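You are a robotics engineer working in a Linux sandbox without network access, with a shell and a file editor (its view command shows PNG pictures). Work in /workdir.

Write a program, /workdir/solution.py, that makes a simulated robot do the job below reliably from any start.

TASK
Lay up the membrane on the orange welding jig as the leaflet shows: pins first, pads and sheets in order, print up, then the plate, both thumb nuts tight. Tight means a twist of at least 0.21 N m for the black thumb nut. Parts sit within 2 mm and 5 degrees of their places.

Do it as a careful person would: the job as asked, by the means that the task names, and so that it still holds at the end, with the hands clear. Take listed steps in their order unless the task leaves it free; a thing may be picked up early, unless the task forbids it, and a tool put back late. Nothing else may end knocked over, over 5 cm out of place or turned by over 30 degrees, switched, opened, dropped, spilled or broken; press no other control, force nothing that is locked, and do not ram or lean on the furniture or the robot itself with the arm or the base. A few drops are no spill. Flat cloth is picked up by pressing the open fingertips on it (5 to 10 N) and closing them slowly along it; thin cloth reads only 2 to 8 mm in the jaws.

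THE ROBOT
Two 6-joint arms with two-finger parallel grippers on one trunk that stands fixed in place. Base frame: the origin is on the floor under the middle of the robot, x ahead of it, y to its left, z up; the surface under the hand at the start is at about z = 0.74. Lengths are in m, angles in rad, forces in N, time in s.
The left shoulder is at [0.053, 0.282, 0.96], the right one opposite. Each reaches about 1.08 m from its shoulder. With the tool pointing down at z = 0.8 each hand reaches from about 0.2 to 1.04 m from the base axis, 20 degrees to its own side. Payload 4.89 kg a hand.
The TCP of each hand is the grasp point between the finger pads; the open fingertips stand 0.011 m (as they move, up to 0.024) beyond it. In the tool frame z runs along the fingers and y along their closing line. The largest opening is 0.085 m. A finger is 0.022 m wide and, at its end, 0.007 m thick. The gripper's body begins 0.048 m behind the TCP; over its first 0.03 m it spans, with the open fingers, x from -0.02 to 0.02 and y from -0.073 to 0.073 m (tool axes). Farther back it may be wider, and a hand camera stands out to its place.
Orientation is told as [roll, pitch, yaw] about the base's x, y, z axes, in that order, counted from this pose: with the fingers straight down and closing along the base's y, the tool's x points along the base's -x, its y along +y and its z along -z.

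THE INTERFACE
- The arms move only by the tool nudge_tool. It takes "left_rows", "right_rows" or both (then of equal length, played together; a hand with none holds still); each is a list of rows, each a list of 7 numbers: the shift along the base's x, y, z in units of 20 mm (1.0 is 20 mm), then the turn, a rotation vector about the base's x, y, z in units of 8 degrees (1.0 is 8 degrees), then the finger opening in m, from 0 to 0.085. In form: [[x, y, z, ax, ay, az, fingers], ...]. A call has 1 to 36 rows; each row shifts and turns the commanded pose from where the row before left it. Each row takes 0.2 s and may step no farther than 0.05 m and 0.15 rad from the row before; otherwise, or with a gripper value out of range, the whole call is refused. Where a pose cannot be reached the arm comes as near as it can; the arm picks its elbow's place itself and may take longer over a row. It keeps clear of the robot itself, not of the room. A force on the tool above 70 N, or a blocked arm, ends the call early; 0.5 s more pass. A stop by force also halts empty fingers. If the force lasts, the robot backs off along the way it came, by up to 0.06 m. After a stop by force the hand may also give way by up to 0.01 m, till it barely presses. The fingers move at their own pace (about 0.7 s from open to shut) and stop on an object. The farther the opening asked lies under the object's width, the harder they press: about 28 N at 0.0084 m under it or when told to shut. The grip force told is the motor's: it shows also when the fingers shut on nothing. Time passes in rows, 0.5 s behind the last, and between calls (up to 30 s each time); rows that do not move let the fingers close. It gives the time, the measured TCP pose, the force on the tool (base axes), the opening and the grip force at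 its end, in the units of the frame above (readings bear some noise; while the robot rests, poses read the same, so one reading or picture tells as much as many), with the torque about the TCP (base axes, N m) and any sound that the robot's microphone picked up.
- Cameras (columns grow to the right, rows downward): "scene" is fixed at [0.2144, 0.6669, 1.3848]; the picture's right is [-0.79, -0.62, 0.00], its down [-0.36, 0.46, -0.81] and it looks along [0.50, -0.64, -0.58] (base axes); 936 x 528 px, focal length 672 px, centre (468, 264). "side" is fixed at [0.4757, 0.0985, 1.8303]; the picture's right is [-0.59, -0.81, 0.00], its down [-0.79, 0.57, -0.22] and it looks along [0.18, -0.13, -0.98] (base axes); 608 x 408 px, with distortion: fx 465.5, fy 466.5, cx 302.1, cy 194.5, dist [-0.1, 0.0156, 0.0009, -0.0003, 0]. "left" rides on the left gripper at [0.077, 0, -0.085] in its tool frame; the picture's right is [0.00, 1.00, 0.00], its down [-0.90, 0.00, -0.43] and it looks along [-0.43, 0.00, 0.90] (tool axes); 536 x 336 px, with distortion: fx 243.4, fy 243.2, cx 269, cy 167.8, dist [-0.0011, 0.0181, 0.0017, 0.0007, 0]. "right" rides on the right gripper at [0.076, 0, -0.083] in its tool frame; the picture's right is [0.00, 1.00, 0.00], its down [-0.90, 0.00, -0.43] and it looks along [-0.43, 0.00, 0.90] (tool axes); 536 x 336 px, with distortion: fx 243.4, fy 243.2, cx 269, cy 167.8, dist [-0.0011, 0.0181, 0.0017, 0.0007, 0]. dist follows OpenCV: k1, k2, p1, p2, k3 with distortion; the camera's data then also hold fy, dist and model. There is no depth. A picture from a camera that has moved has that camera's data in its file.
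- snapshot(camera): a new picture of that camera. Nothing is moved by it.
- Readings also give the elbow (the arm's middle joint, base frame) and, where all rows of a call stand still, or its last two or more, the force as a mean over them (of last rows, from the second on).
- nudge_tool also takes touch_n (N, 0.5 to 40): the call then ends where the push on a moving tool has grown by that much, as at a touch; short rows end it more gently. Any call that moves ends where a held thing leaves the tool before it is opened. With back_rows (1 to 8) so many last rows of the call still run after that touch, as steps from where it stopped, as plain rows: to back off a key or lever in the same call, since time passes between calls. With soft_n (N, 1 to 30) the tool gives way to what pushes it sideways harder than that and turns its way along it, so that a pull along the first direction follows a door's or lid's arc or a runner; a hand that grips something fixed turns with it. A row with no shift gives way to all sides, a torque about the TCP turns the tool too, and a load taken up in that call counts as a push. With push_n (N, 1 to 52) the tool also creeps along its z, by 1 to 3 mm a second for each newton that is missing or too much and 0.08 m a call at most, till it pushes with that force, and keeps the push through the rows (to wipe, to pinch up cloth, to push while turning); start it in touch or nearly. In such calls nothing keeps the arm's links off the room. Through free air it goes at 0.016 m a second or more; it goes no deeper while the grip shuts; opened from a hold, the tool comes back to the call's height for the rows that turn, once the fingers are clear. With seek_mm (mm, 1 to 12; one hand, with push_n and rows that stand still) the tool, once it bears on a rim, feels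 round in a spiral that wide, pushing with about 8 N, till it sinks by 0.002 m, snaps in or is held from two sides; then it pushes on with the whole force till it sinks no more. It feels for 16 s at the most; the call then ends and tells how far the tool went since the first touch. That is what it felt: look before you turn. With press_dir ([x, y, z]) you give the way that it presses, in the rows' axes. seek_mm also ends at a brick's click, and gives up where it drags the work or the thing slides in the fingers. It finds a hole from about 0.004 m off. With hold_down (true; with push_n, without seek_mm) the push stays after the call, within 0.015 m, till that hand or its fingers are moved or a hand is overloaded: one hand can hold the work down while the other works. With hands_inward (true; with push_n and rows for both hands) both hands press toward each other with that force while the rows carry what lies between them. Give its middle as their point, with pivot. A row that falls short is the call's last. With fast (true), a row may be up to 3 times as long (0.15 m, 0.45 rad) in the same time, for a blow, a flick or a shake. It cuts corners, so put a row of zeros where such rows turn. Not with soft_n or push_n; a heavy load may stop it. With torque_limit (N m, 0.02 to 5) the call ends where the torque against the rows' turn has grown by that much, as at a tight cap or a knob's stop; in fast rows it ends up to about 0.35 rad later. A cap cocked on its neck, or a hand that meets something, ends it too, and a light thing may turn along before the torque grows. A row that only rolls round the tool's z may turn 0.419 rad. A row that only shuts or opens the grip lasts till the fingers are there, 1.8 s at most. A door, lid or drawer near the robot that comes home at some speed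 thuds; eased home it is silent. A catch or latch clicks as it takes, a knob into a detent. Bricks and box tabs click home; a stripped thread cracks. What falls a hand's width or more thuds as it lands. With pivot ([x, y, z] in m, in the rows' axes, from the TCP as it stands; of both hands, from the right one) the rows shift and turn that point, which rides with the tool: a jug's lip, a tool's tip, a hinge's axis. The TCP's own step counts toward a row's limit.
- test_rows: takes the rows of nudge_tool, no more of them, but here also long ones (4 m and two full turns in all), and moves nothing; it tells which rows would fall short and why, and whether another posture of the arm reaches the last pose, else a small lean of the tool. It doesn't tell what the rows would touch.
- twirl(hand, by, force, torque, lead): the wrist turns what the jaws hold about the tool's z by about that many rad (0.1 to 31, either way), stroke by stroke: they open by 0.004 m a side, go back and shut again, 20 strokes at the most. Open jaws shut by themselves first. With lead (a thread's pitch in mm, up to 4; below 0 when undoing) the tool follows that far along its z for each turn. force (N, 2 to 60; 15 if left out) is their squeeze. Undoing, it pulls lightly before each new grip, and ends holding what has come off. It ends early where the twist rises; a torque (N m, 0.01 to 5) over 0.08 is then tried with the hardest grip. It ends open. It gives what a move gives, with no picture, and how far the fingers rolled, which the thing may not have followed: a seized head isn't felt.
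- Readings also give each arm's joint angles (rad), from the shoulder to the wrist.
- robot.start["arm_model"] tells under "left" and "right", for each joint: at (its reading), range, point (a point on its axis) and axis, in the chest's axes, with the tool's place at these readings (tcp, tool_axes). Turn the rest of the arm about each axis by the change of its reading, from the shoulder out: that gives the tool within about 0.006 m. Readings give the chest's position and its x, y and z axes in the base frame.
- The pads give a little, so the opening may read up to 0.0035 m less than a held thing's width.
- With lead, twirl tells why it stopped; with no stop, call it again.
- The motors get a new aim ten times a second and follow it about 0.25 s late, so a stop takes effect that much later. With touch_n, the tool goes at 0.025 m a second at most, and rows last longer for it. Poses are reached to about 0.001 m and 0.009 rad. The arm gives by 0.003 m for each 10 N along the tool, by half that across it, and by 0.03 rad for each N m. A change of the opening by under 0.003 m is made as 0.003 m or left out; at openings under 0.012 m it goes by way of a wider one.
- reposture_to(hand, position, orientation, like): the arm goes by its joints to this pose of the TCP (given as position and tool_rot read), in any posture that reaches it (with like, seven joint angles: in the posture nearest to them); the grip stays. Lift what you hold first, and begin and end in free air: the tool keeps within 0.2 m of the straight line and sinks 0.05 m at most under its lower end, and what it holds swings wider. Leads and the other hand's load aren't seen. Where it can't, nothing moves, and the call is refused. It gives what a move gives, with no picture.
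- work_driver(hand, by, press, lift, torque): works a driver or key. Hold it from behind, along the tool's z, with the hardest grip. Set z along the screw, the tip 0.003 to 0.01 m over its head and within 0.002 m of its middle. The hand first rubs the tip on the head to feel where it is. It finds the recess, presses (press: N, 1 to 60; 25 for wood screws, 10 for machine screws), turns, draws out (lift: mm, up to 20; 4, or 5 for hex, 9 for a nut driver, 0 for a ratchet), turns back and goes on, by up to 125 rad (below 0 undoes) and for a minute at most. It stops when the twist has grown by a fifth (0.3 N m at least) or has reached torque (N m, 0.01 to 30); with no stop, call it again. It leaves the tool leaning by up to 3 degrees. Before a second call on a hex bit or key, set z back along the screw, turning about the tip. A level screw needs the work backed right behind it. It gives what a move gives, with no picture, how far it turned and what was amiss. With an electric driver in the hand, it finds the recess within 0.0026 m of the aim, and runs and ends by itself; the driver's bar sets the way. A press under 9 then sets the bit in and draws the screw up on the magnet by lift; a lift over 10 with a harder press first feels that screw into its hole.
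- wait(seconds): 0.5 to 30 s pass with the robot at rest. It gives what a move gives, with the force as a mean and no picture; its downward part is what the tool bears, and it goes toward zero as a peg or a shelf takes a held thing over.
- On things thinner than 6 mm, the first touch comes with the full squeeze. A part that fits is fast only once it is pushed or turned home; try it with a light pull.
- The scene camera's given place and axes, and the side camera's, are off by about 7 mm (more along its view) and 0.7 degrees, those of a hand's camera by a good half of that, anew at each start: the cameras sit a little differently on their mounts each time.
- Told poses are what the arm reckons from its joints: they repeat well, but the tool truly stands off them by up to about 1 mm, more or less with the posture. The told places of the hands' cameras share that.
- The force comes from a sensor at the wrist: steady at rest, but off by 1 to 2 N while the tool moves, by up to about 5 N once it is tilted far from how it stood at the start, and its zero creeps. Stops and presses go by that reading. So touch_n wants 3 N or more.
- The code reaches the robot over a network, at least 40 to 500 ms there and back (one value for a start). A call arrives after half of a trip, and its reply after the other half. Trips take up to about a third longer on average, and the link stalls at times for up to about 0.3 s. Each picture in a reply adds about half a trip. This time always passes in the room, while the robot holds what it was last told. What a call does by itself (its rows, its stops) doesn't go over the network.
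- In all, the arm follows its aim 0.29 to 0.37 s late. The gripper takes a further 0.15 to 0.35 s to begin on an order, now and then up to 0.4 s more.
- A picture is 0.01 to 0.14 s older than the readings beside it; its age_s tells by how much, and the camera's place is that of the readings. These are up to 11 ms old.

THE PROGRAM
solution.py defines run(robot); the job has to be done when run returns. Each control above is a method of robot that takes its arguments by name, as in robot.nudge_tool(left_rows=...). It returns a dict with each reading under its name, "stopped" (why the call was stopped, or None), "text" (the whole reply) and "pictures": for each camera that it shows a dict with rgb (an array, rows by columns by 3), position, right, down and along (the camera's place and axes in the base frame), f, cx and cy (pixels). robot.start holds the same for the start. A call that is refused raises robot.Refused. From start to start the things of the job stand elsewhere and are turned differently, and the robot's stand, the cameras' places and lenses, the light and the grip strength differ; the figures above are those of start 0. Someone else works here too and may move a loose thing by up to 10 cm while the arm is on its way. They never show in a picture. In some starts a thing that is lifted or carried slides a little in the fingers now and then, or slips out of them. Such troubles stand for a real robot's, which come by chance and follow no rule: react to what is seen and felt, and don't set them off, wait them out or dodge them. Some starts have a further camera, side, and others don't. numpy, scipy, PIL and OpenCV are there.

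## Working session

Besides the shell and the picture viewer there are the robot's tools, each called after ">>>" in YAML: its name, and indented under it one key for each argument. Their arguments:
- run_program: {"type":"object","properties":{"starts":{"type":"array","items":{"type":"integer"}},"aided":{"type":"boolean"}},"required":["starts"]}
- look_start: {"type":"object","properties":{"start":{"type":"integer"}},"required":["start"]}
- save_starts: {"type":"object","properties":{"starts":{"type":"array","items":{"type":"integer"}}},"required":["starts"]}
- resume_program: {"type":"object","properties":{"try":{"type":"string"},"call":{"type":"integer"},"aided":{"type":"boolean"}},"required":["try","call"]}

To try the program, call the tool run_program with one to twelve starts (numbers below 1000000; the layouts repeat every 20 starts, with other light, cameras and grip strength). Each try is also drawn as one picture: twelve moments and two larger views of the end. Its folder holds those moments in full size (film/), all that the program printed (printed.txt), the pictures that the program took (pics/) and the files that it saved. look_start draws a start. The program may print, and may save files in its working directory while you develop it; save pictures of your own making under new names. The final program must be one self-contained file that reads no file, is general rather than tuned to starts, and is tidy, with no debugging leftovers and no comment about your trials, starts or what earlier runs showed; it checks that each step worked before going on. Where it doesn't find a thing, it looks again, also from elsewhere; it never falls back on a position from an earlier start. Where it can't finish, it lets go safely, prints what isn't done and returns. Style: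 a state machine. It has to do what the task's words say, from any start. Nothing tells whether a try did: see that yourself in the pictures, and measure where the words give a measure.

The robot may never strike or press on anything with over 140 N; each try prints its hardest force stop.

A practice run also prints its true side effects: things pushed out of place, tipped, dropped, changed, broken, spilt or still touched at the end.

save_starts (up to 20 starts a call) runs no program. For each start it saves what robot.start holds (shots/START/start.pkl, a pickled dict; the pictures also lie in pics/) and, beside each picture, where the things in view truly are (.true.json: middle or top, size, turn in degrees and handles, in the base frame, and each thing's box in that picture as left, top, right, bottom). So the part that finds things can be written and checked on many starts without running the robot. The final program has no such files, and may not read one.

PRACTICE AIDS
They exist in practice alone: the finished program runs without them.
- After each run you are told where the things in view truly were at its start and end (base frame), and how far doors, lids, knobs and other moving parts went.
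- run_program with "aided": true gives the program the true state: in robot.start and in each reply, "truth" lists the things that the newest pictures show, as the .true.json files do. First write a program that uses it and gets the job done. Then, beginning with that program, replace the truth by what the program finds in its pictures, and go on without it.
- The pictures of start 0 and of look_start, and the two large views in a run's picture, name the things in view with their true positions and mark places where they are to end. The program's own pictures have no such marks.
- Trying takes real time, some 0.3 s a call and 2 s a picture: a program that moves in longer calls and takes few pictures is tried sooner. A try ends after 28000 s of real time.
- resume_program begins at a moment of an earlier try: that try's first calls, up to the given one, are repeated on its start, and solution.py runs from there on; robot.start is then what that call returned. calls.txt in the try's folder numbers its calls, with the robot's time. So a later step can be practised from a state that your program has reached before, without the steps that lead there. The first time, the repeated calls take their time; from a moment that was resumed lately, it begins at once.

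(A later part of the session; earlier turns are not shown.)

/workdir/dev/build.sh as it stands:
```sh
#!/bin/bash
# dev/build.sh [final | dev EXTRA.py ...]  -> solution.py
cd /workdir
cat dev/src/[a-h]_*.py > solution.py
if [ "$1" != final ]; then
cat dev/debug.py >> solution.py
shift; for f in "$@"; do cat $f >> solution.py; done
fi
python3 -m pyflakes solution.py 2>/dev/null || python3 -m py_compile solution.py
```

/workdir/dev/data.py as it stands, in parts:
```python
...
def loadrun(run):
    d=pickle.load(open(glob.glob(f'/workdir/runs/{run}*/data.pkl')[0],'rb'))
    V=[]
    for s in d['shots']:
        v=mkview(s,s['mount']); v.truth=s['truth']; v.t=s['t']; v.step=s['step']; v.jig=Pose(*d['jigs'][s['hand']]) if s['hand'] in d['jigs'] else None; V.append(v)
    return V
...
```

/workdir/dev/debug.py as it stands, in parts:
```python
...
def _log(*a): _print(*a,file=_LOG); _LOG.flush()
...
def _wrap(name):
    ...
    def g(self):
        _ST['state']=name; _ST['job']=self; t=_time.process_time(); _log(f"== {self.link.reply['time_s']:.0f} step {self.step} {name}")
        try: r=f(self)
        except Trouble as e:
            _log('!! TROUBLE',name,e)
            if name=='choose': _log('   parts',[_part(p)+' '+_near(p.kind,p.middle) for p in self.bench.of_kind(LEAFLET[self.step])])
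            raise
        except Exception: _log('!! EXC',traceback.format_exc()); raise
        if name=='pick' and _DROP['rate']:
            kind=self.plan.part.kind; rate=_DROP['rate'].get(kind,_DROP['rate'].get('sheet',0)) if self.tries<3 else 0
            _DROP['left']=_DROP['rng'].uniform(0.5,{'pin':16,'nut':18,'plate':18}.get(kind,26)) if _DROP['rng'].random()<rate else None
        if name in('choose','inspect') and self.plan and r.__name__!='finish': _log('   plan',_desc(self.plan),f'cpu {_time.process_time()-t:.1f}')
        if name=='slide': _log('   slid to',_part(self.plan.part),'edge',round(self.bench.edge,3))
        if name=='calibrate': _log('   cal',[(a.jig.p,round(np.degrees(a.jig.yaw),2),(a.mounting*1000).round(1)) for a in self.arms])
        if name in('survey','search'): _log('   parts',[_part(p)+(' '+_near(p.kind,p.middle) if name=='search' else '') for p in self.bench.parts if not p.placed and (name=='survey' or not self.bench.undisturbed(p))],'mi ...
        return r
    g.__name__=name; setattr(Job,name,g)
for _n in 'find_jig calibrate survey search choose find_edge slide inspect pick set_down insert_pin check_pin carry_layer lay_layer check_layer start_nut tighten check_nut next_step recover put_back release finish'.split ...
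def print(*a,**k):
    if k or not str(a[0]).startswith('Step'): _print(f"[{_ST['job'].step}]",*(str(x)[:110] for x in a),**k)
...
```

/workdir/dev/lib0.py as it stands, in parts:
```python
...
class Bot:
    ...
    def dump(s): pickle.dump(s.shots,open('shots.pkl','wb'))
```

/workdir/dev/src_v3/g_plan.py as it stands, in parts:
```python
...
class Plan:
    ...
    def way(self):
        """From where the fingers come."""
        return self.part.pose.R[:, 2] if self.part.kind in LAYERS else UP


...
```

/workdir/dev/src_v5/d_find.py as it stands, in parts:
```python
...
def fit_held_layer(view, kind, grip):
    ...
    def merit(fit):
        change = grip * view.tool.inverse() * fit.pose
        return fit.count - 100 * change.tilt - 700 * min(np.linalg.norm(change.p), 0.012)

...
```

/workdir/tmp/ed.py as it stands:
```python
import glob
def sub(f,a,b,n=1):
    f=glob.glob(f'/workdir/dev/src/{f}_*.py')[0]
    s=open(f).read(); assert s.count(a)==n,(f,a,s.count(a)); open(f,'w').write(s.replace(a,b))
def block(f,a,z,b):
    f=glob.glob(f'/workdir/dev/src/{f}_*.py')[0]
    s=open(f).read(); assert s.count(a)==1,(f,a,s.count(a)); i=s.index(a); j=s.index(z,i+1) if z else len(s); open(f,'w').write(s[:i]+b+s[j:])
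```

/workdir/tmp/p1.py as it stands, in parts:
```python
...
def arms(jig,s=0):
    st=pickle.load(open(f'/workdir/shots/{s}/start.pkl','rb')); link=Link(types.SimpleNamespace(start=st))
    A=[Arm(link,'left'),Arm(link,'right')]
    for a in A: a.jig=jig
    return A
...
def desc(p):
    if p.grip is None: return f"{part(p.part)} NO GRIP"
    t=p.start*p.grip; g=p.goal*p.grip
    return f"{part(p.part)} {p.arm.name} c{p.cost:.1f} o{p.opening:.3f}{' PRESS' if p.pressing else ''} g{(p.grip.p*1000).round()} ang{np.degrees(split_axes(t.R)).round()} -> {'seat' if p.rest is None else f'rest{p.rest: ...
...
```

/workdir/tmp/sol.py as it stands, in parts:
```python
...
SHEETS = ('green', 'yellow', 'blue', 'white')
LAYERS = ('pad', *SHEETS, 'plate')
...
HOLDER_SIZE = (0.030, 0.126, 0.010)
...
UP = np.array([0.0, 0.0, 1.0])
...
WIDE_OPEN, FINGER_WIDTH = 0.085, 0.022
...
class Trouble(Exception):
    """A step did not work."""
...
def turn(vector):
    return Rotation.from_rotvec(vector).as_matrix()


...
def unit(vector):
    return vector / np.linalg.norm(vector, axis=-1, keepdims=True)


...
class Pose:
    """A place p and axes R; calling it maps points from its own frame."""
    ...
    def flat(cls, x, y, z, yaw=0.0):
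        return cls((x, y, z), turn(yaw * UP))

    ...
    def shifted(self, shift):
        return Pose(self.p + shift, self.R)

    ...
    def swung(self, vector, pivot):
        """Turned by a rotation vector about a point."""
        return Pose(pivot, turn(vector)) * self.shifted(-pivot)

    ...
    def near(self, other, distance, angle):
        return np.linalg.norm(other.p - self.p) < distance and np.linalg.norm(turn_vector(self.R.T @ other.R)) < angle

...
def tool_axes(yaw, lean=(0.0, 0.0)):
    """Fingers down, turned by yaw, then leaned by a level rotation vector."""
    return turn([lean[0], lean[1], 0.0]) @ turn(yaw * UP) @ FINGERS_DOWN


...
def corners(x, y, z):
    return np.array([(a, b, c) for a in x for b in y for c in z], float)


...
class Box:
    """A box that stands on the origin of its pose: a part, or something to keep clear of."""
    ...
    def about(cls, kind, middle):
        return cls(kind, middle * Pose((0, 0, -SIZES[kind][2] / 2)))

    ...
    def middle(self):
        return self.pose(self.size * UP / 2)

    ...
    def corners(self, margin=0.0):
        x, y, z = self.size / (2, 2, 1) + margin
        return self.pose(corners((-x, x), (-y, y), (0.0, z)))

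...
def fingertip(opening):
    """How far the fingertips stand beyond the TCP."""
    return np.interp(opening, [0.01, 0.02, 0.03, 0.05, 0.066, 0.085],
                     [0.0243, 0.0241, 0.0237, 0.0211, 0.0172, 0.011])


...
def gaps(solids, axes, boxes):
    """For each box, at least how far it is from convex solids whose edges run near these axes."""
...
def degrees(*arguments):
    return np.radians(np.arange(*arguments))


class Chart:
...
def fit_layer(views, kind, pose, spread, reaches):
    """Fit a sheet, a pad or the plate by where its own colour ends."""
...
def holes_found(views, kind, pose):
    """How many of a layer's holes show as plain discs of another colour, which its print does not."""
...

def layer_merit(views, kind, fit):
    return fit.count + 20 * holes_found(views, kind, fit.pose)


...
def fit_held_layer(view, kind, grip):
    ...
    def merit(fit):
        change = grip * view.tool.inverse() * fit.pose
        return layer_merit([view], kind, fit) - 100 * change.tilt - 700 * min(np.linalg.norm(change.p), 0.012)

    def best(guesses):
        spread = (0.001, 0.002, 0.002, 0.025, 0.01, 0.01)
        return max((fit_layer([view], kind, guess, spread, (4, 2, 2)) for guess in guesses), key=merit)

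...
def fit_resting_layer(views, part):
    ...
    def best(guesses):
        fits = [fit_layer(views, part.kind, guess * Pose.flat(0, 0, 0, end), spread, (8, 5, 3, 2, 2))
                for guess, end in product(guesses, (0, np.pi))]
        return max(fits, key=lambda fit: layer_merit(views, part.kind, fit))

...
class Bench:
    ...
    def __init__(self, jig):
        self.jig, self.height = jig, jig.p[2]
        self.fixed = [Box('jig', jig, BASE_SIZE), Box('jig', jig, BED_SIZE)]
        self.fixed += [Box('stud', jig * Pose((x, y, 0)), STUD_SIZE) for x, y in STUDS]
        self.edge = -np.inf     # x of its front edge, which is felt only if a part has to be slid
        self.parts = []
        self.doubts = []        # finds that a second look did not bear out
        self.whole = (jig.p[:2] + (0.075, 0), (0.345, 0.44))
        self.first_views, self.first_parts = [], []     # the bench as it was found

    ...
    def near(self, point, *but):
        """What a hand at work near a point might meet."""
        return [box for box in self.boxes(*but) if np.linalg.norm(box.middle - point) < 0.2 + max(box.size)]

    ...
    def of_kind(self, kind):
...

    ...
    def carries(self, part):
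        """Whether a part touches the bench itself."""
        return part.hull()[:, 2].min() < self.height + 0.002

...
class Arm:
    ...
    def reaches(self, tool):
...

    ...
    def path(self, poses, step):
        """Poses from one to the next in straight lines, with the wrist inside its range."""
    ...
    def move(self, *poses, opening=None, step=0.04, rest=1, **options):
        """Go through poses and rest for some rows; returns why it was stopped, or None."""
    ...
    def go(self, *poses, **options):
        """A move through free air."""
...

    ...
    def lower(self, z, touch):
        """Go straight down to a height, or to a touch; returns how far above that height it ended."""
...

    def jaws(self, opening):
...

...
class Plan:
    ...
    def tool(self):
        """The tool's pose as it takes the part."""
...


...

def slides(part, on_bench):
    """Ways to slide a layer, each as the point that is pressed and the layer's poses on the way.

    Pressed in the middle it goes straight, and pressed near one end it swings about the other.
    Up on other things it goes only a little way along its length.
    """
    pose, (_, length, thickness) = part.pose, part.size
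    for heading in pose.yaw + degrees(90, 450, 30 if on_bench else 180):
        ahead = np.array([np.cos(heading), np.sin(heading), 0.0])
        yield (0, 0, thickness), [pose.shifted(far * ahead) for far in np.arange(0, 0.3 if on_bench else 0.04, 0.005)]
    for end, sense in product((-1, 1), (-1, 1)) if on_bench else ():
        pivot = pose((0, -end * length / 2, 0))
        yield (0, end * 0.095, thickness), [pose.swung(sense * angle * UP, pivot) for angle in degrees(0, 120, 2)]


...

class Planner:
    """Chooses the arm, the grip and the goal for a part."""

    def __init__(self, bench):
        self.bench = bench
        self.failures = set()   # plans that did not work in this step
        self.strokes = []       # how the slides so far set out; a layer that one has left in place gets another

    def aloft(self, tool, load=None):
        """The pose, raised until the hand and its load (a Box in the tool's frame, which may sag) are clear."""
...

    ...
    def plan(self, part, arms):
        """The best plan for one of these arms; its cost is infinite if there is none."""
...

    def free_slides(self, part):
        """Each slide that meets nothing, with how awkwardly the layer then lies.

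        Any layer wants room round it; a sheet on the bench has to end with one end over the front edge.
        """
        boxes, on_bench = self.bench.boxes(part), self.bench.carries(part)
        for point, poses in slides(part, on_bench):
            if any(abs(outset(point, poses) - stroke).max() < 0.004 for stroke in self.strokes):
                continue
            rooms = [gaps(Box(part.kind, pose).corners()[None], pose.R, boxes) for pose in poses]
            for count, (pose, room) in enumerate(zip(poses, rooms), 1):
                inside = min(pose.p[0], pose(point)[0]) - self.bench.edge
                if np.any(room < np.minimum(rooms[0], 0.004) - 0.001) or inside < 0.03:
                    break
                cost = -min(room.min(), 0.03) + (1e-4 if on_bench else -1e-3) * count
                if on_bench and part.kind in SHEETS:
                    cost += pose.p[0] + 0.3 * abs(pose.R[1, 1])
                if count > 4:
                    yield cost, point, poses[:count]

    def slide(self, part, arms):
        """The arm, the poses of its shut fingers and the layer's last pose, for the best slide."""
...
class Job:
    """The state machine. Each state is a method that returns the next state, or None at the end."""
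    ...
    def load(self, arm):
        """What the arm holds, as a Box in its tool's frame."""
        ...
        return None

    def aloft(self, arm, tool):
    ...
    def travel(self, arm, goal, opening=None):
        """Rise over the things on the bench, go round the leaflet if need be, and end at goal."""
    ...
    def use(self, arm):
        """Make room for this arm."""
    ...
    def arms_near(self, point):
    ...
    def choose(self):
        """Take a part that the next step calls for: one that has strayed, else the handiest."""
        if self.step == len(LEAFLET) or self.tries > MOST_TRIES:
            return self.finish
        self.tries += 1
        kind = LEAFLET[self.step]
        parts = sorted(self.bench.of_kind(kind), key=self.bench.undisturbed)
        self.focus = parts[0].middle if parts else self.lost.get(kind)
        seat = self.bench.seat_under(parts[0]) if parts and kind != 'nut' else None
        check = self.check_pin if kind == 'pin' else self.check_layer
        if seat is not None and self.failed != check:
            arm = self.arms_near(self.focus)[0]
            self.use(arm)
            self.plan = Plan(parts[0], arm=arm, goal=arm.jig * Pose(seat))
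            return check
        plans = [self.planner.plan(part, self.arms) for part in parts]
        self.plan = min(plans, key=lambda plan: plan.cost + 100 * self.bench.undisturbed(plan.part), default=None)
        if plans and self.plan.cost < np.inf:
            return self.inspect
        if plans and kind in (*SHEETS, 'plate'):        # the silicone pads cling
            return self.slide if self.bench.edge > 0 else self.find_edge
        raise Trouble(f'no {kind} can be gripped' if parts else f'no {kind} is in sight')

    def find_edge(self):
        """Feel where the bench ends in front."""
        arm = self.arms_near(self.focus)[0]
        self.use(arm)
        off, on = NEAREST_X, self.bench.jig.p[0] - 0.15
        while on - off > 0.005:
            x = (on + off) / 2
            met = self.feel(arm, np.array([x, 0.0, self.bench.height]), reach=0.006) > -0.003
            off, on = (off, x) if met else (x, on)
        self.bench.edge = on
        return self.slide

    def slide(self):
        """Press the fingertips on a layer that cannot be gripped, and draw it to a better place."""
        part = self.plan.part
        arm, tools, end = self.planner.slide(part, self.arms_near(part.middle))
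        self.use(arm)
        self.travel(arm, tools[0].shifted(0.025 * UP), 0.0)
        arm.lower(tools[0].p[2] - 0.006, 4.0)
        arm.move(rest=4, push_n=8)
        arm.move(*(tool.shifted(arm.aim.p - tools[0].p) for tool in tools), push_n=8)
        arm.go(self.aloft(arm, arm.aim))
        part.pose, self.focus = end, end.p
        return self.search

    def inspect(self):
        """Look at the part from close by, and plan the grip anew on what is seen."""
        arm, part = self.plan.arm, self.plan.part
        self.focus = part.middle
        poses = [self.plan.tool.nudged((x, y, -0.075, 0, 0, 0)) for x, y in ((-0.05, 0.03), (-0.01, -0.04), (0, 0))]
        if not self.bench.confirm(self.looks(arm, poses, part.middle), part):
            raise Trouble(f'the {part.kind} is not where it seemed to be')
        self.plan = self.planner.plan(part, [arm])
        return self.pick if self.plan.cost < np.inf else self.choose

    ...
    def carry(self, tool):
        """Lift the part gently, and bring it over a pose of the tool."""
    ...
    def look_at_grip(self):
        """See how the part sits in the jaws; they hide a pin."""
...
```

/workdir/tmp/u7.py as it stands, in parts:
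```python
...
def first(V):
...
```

```bash
cd /workdir; cat > tmp/e_3.py <<'E'
from ed import *
block('g','def slides(part, on_bench):','class Planner:','''# ---------------------------------------------------------------- moving a layer that cannot be gripped
# A stroke is a point of the layer, at which the shut fingers act, and the layer's poses on the way.

def straight(pose, heading, length):
    return [pose.shifted(far * turn(heading * UP)[:, 0]) for far in np.arange(0, length, 0.005)]


def drags(part):
    """Pressed in the middle a sheet goes straight, and pressed near one end it swings about the other."""
    pose, (_, length, thickness) = part.pose, part.size
    for heading in pose.yaw + degrees(90, 450, 30):
        yield (0, 0, thickness), straight(pose, heading, 0.3)
    for end, sense in product((-1, 1), (-1, 1)):
        pivot = pose((0, -end * length / 2, 0))
        yield (0, end * 0.095, thickness), [pose.swung(sense * angle * UP, pivot) for angle in degrees(0, 120, 2)]


def shoves(part):
    """Pushed at the middle of an edge a layer goes straight, and pushed near a corner it swings about the far one."""
    pose, (x, y, top) = part.pose, part.size / (2, 2, 1)
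    for side in (-1, 1):
        yield (side * x, 0, top), straight(pose, pose.yaw + (1 + side) * np.pi / 2, 0.08)
        for offset in (0, -0.012, 0.012):
            yield (offset, side * y, top), straight(pose, pose.yaw - side * np.pi / 2, 0.17)
        for end in (-1, 1):
            pivot = pose((side * x, -end * y, 0))
            yield (side * x, end * (y - 0.009), top), [pose.swung(side * end * a * UP, pivot) for a in degrees(20)]


def track(point, poses):
    return np.array([pose(point) for pose in poses])


def shut_fingers(tip, yaw):
    return Pose(tip + fingertip(0.0) * UP, tool_axes(yaw))


''')
sub('g','''        self.strokes = []       # how the slides so far set out; a layer that one has left in place gets another''',
'''        self.outsets = []       # how the strokes so far set out; a layer that one has left in place gets another''')
block('g','    def free_slides(self, part):',None,'''    def free_strokes(self, part, strokes, boxes):
        """Each beginning of an untried stroke that meets nothing, with the room that is then left round the layer."""
        for point, poses in strokes:
            if any(abs(track(point, poses[:5]) - outset).max() < 0.004 for outset in self.outsets):
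                continue
            rooms = [gaps(Box(part.kind, pose).corners()[None], pose.R, boxes) for pose in poses]
            for count, (pose, room) in enumerate(zip(poses, rooms), 1):
                inside = min(pose.p[0], pose(point)[0]) - self.bench.edge
                if np.any(room < np.minimum(rooms[0], 0.004) - 0.0015) or inside < 0.03:
                    break
                if count > 4:
                    yield point, poses[:count], room.min()

    def passes(self, arm, tools, boxes):
        return all(self.cost(arm, tool, (0.0,), boxes) < np.inf for tool in tools[::-1])

    def drag(self, part, arms):
        """The arm, its poses and the sheet's, for a drag that brings one end of a sheet over the bench's front edge."""
        def cost(option):
            _, poses, room = option
            return poses[-1].p[0] + 0.3 * abs(poses[-1].R[1, 1]) - min(room, 0.03) + 1e-4 * len(poses)

        boxes = self.bench.boxes(part)
        for point, poses, _ in sorted(self.free_strokes(part, drags(part), boxes), key=cost):
            for spin, arm in product(degrees(0, 360, 90), arms):
                tools = [shut_fingers(pose(point) + 0.003 * UP, pose.yaw + spin) for pose in poses]
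                if self.passes(arm, tools, boxes):
                    self.outsets.append(track(point, poses[:5]))
                    return arm, tools, poses
        raise Trouble(f'the {part.kind} can be neither gripped nor dragged')

    def shove(self, part, arms):
        """The arm, its poses and the layer's, for a shove that makes room beside the layer's middle.

        Failing that, it brings one end out beyond the jig. A layer that is not flat on the bench rides over the holder.
        """
        def cost(option):
            _, poses, _ = option
            waist = Box(part.kind, Pose.flat(*poses[-1].p[:2], floor, poses[-1].yaw), (part.size[0], 0.03, 0.1))
            room = gaps(waist.corners()[None], waist.pose.R, [box for box in solid if box.top > lowest + 0.004]).min()
            return 1e-5 * len(poses) - min(room, 0.025) - 0.02 * abs(poses[-1].p[1] - self.bench.jig.p[1])

        floor, lowest, boxes = self.bench.height, part.corners()[:, 2].min(), self.bench.boxes(part)
        solid = boxes if part.top < floor + HOLDER_SIZE[2] + 0.002 else self.bench.boxes(part, 'holder')
        for point, poses, _ in sorted(self.free_strokes(part, shoves(part), solid), key=cost):
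            rim = track(point, poses)
            back = -unit(np.gradient(rim, axis=0))
            for depth, spin, arm in product((0.008, 0.0055, 0.0035), degrees(0, 360, 90), arms):
                tips = rim + FINGER_WIDTH / 2 * back - min(depth, rim[0, 2] - floor - 0.001) * UP
                tips[0] += (0.005 + part.size[2] * np.sin(part.pose.tilt)) * back[0]
                tools = [shut_fingers(tip, pose.yaw + spin) for tip, pose in zip(tips, poses)]
                if self.passes(arm, tools[:1], [part]) and self.passes(arm, tools, boxes):
                    self.outsets.append(rim[:5])
                    return arm, tools, poses
        raise Trouble(f'the {part.kind} can be neither gripped nor shoved')
''')
sub('h','''        if plans and kind in (*SHEETS, 'plate'):        # the silicone pads cling
            return self.slide if self.bench.edge > 0 else self.find_edge
''','''        if plans and kind in SHEETS and self.bench.carries(self.plan.part):
            return self.drag if self.bench.edge > 0 else self.find_edge
        if plans and kind in LAYERS:
            return self.shove
''')
sub('h','''        self.bench.edge = on
        return self.slide
''','''        self.bench.edge = on
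        return self.drag
''')
block('h','    def slide(self):','    def inspect(self):','''    def drag(self):
        """Press the fingertips on a sheet that lies on the bench, and draw it to where it can be gripped."""
        part = self.plan.part
        arm, tools, poses = self.planner.drag(part, self.arms_near(part.middle))
        self.use(arm)
        self.travel(arm, tools[0].shifted(0.022 * UP), 0.0)
        arm.lower(tools[0].p[2] - 0.009, 4.0)
        arm.move(rest=4, push_n=8)
        arm.move(*(tool.shifted(arm.aim.p - tools[0].p) for tool in tools), push_n=8)
        arm.go(self.aloft(arm, arm.aim))
        part.pose, self.focus = poses[-1], poses[-1].p
        return self.search

    def shove(self):
        """Set the shut fingers down beside a layer that lies too close to something, and push it away from there."""
        part = self.plan.part
        arm, tools, poses = self.planner.shove(part, self.arms_near(part.middle))
        self.use(arm)
        self.travel(arm, self.aloft(arm, tools[0]), 0.0)
        if arm.lower(tools[0].p[2], 4.0) < 0.002:
            arm.move(*tools, touch_n=12)
            reached = np.argmin([np.linalg.norm(tool.p - arm.pose.p) for tool in tools])
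            part.pose, self.focus = poses[reached], poses[reached].p
            arm.go(arm.aim.shifted(0.004 * unit(tools[0].p - tools[-1].p)))
        arm.go(self.aloft(arm, arm.aim))
        return self.search

''')
sub('e',"if a part has to be slid","if a sheet has to be dragged")
E
cd tmp && python3 e_3.py && cd .. && sed -i "s/find_edge slide inspect/find_edge drag shove inspect/; s/if name=='slide': _log('   slid to'/if name in('drag','shove'): _log('   slid to'/" dev/debug.py && cat tmp/x3.py; cat tmp/z2a.txt tmp/z2b.txt
```

```text
# planner on the state at a shot: x3.py RUN shot kind
from p1 import *
run,a,kind=sys.argv[1],int(sys.argv[2]),sys.argv[3]
d=pickle.load(open(glob.glob(f'/workdir/runs/{run}*/data.pkl')[0],'rb'))
fn=f'/workdir/tmp/b3_{run}.pkl'
if not os.path.exists(fn):
    V=loadrun(run); b=first(V); b.first_views=[]; pickle.dump(b,open(fn,'wb'))
b=pickle.load(open(fn,'rb'))
b.parts=[Box(k,Pose(p,R),placed=pl) for k,p,R,pl in d['shots'][a]['parts']]
A=arms(b.jig,int(run.split('start')[1])%20); P=Planner(b); q=b.of_kind(kind)[0]
b.edge=b.jig.p[0]-0.34
for k in range(5):
    t=time.time(); p=P.plan(q,A); print(desc(p),f'{time.time()-t:.1f}s')
    if p.cost<np.inf: break
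    t=time.time(); arm,tools,end=P.slide(q,A); print('  slide',arm.name,len(tools),tools[0].p,tools[-1].p,np.degrees(end.yaw).round(),end.p,f'{time.time()-t:.1f}s')
    q.pose=Pose.flat(*end.p[:2],b.height,end.yaw)
026_start211 41 pad lay_layer off -33 n 54 0.51 holes 2.0 [-0.4 -0.1 -0.5] [-0.2 -0.   0.1] old (0.51, array([-0.4, -0.1, -0.5]), array([-0.16, -0.02,  0.14]))
026_start211 29 done
026_start212 70 blue carry_layer off 32 n 88 0.72 holes 2.0 [-0.2 12.4 -2.4] [ 2.8  0.1 -0.4] old (0.72, array([-0.2, 12.4, -2.4]), array([ 2.84,  0.07, -0.45]))
026_start212 28 done
026_start213 87 plate lay_layer off 0 n 53 0.58 holes 1.0 [-0.6 -2.2 -0.9] [-0.  -0.1  0.2] old (0.7, array([-0.5,  0.5, -0.6]), array([ 0.79, -0.01, -0.03]))
026_start213 32 done
026_start216 29 done
026_start217 31 done
026_start218 89 plate lay_layer off 0 n 76 0.79 holes 2.0 [-0.1 -2.2 -0.1] [-0.1 -0.  -0. ] old (0.92, array([-0.1, -0.2, -0.3]), array([-0.05, -0.02, -0.02]))
026_start218 90 plate lay_layer off 0 n 80 0.83 holes 2.0 [ 0.1 -4.2  0.1] [-0. -0.  0.] old (0.92, array([ 0.1,  0. , -0. ]), array([-0.01,  0.01,  0.  ]))
026_start218 91 plate lay_layer off 0 n 79 0.82 holes 1.5 [ 0.  -4.2  0.2] [-0. -0.  0.] old (0.93, array([ 0. , -0. ,  0.1]), array([-0.  , -0.01,  0.  ]))
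026_start218 33 done
```

```bash
cd /workdir; cat tmp/z2a.txt tmp/z2b.txt | tail -n +11 | cut -c1-200; pkill -f z2.py; cat > tmp/e_4.py <<'E'
from ed import *
sub('d','''def layer_merit(views, kind, fit):
    return fit.count + 14 * holes_found(views, kind, fit.pose)
'''.replace('14','20'),'''def best_layer(views, kind, fits, merit):
    """The holes tell roughly where a layer is and which way round, and the merit of its fit tells exactly."""
    rough = max(fits, key=lambda fit: merit(fit) + 20 * holes_found(views, kind, fit.pose))
    return max((fit for fit in fits if fit.pose.near(rough.pose, 0.009, 1.0)), key=merit)
''')
sub('d','return layer_merit([view], kind, fit) - 100','return fit.count - 100')
sub('d','''        return max((fit_layer([view], kind, guess, spread, (4, 2, 2)) for guess in guesses), key=merit)''',
'''        return best_layer([view], kind, [fit_layer([view], kind, guess, spread, (4, 2, 2)) for guess in guesses], merit)''')
sub('d','''        return max(fits, key=lambda fit: layer_merit(views, part.kind, fit))''','''        return best_layer(views, part.kind, fits, lambda fit: fit.count)''')
E
cd tmp && python3 e_4.py && cd ..
(tmp/py tmp/z2.py 026_start213 026_start218 026_start219 026_start214 026_start215 022_start200 022_start201 022_start202 022_start203 022_start204 022_start205 022_start206 022_start207 022_start208 022_start209 > tmp/z2a.txt 2>&1 &) ; sleep 5; cat tmp/p1.py | head -40
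```

```text
026_start218 90 plate lay_layer off 0 n 80 0.83 holes 2.0 [ 0.1 -4.2  0.1] [-0. -0.  0.] old (0.92, array([ 0.1,  0. , -0. ]), array([-0.01,  0.01,  0.  ]))
026_start218 91 plate lay_layer off 0 n 79 0.82 holes 1.5 [ 0.  -4.2  0.2] [-0. -0.  0.] old (0.93, array([ 0. , -0. ,  0.1]), array([-0.  , -0.01,  0.  ]))
026_start218 33 done
from u7 import *
import sys,types
def arms(jig,s=0):
    st=pickle.load(open(f'/workdir/shots/{s}/start.pkl','rb')); link=Link(types.SimpleNamespace(start=st))
    A=[Arm(link,'left'),Arm(link,'right')]
    for a in A: a.jig=jig
    return A
def part(p): return f"{p.kind} {p.middle.round(3)} tilt {np.degrees(p.pose.tilt):.0f}"
def desc(p):
    if p.grip is None: return f"{part(p.part)} NO GRIP"
    t=p.start*p.grip; g=p.goal*p.grip
    return f"{part(p.part)} {p.arm.name} c{p.cost:.1f} o{p.opening:.3f}{' PRESS' if p.pressing else ''} g{(p.grip.p*1000).round()} ang{np.degrees(split_axes(t.R)).round()} -> {'seat' if p.rest is None else f'rest{p.rest:.1f}'} {p.goal.p.round(3)} ang{np.degrees(split_axes(g.R)).round()}"
def cached(s):
    fn=f'/workdir/tmp/b2_{s}.pkl'
    if not os.path.exists(fn):
        J,V,T=loadc(s); b=first(V); b.first_views=[]; pickle.dump(b,open(fn,'wb'))
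    return pickle.load(open(fn,'rb'))
if __name__=='__main__':
  for s in map(int,sys.argv[1:]):
    b=cached(s); A=arms(b.jig,s%20); P=Planner(b); print('start',s)
    for kind in LEAFLET:
        if not b.of_kind(kind): print('   none',kind); continue
        for k in range(4):
            t=time.time(); plans=[P.plan(p,A) for p in b.of_kind(kind)]; p=min(plans,key=lambda p:p.cost+100*b.undisturbed(p.part))
            if p.cost>2.2 or time.time()-t>4 or s==20: print('  ',desc(p),f'{time.time()-t:.1f}s')
            if p.cost==np.inf: break
            p.part.pose=p.goal
            if p.rest is None: p.part.placed=True; break
```

```bash
cd /workdir; cat > tmp/x4.py <<'E'
from p1 import *
run,a,kind='026_start212',95,'plate'
d=pickle.load(open(glob.glob(f'/workdir/runs/{run}*/data.pkl')[0],'rb'))
fn=f'/workdir/tmp/b3_{run}.pkl'
if not os.path.exists(fn):
    V=loadrun(run); b=first(V); b.first_views=[]; pickle.dump(b,open(fn,'wb'))
b=pickle.load(open(fn,'rb'))
b.parts=[Box(k,Pose(p,R),placed=pl) for k,p,R,pl in d['shots'][a]['parts']]
A=arms(b.jig,int(run.split('start')[1])%20); q=b.of_kind(kind)[0]
def at(x,y,z,tilt,yaw=0): return Box.about('plate',b.jig*Pose.flat(x,y,z,np.radians(yaw))*Pose(R=turn((0,np.radians(tilt),0)))).pose
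for name,pose in (('212',q.pose),('gap',at(0.081,0,0.011,-16)),('flat by bed',at(0.052,0.005,0.016,0)),('lean stack',at(0.04,0.01,0.032,45)),('out',at(0.066,0.0,0.013,20)),('front',at(-0.052,0.005,0.016,0))):
  q.pose=pose; P=Planner(b); print(name)
  for k in range(4):
    t=time.time(); p=P.plan(q,A); print('  ',desc(p),f'{time.time()-t:.1f}s')
    if p.cost<np.inf: break
    t=time.time()
    try: arm,tools,poses=P.shove(q,A)
    except Trouble as e: print(e); break
    end=poses[-1]
    print('   shove',arm.name,len(tools),tools[0].p-b.jig.p-fingertip(0)*UP,tools[-1].p-tools[0].p,'yaw',np.degrees(tools[0].yaw).round(),np.degrees(end.yaw).round(),end.p-b.jig.p,f'{time.time()-t:.1f}s')
    q.pose=end
E
tmp/py tmp/x4.py
```

```text
212
   plate [ 0.7   -0.053  0.751] tilt 16 NO GRIP 6.2s
   shove left 14 [ 0.0375 -0.186   0.001 ] [0.0617 0.0035 0.    ] yaw 0.0 13.0 [ 0.1092 -0.0613  0.0072] 0.8s
   plate [ 0.728 -0.045  0.751] tilt 16 left c1.5 o0.065 g[-0. -4. 24.] ang[-76.  14. -10.] -> seat [0.619 0.017 0.778] ang[-90.  11.  -0.] 0.4s
gap
   plate [0.7   0.017 0.751] tilt 16 NO GRIP 5.7s
   shove left 18 [0.0799 0.1432 0.0068] [-0.     -0.0922  0.    ] yaw 90.0 -0.0 [ 0.0821 -0.085   0.0072] 4.4s
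   plate [ 0.7   -0.068  0.751] tilt 16 left c3.9 o0.064 g[ -0. -80.  24.] ang[-90.  -0. -16.] -> seat [0.619 0.017 0.778] ang[-90.   0.   0.] 1.9s
flat by bed
   plate [0.671 0.022 0.756] tilt 0 NO GRIP 3.9s
   shove left 16 [ 0.052  -0.136   0.0145] [0.   0.08 0.  ] yaw -0.0 -0.0 [0.052 0.08  0.012] 4.5s
   plate [0.671 0.097 0.756] tilt 0 right c4.3 o0.064 g[ 0. 80. 23.] ang[90.  0.  0.] -> seat [0.619 0.017 0.778] ang[90.  0.  0.] 3.1s
lean stack
   plate [0.659 0.027 0.772] tilt 45 left c1.5 o0.065 g[-0.  0. 23.] ang[-90.   0.  43.] -> seat [0.619 0.017 0.778] ang[-90.   0.   0.] 0.4s
out
   plate [0.685 0.017 0.753] tilt 20 right c5.4 o0.058 g[ -0. -80.  24.] ang[90.  0. 20.] -> seat [0.619 0.017 0.778] ang[90.  0.  0.] 1.8s
front
   plate [0.567 0.022 0.756] tilt 0 NO GRIP 3.3s
   shove left 18 [-0.052   0.146   0.0145] [-0.   -0.09  0.  ] yaw -0.0 -0.0 [-0.052 -0.08   0.012] 2.0s
   plate [ 0.567 -0.063  0.756] tilt 0 left c4.0 o0.064 g[ -0. -80.  23.] ang[-90.   0.   0.] -> seat [0.619 0.017 0.778] ang[-90.   0.   0.] 2.9s
```

```bash
cd /workdir; cat > dev/inj3.py <<'E'

# repeated forced drops of the plate on its way to the jig; ends before the nuts
_carry_layer=Job.carry_layer
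def carry_layer(self):
    plan=self.plan; rng=_DROP['rng']; kind=plan.part.kind
    if kind=='plate' and _DROP['n']<5:
        for _ in range(10):
            pose=Pose.flat(rng.uniform(0.01,0.10) if rng.random()<0.8 else rng.uniform(0.1,0.15),rng.uniform(-.045,.045),0.09,rng.uniform(-.1,.1)); tool=plan.arm.jig*pose*plan.held
            if plan.arm.reaches(tool):
                self.carry(tool); self.look_at_grip(); plan.arm.go(tool); o=plan.arm.opening
                plan.arm.jaws(plan.width+0.008); plan.arm.jaws(o); _DROP['n']+=1
                self.tries=1; self.planner.failures=set(); plan.start=None
                _log('!! INJECT',kind,'at',pose.p.round(3)); raise Trouble('forced drop')
    return _carry_layer(self)
Job.carry_layer=carry_layer
_choose=Job.choose
def choose(self): return self.finish if self.step==10 else _choose(self)
Job.choose=choose
E
dev/build.sh dev dev/inj3.py; cat tmp/z2a.txt | cut -c1-200
```

```text
026_start213 32 done
026_start218 33 done
```

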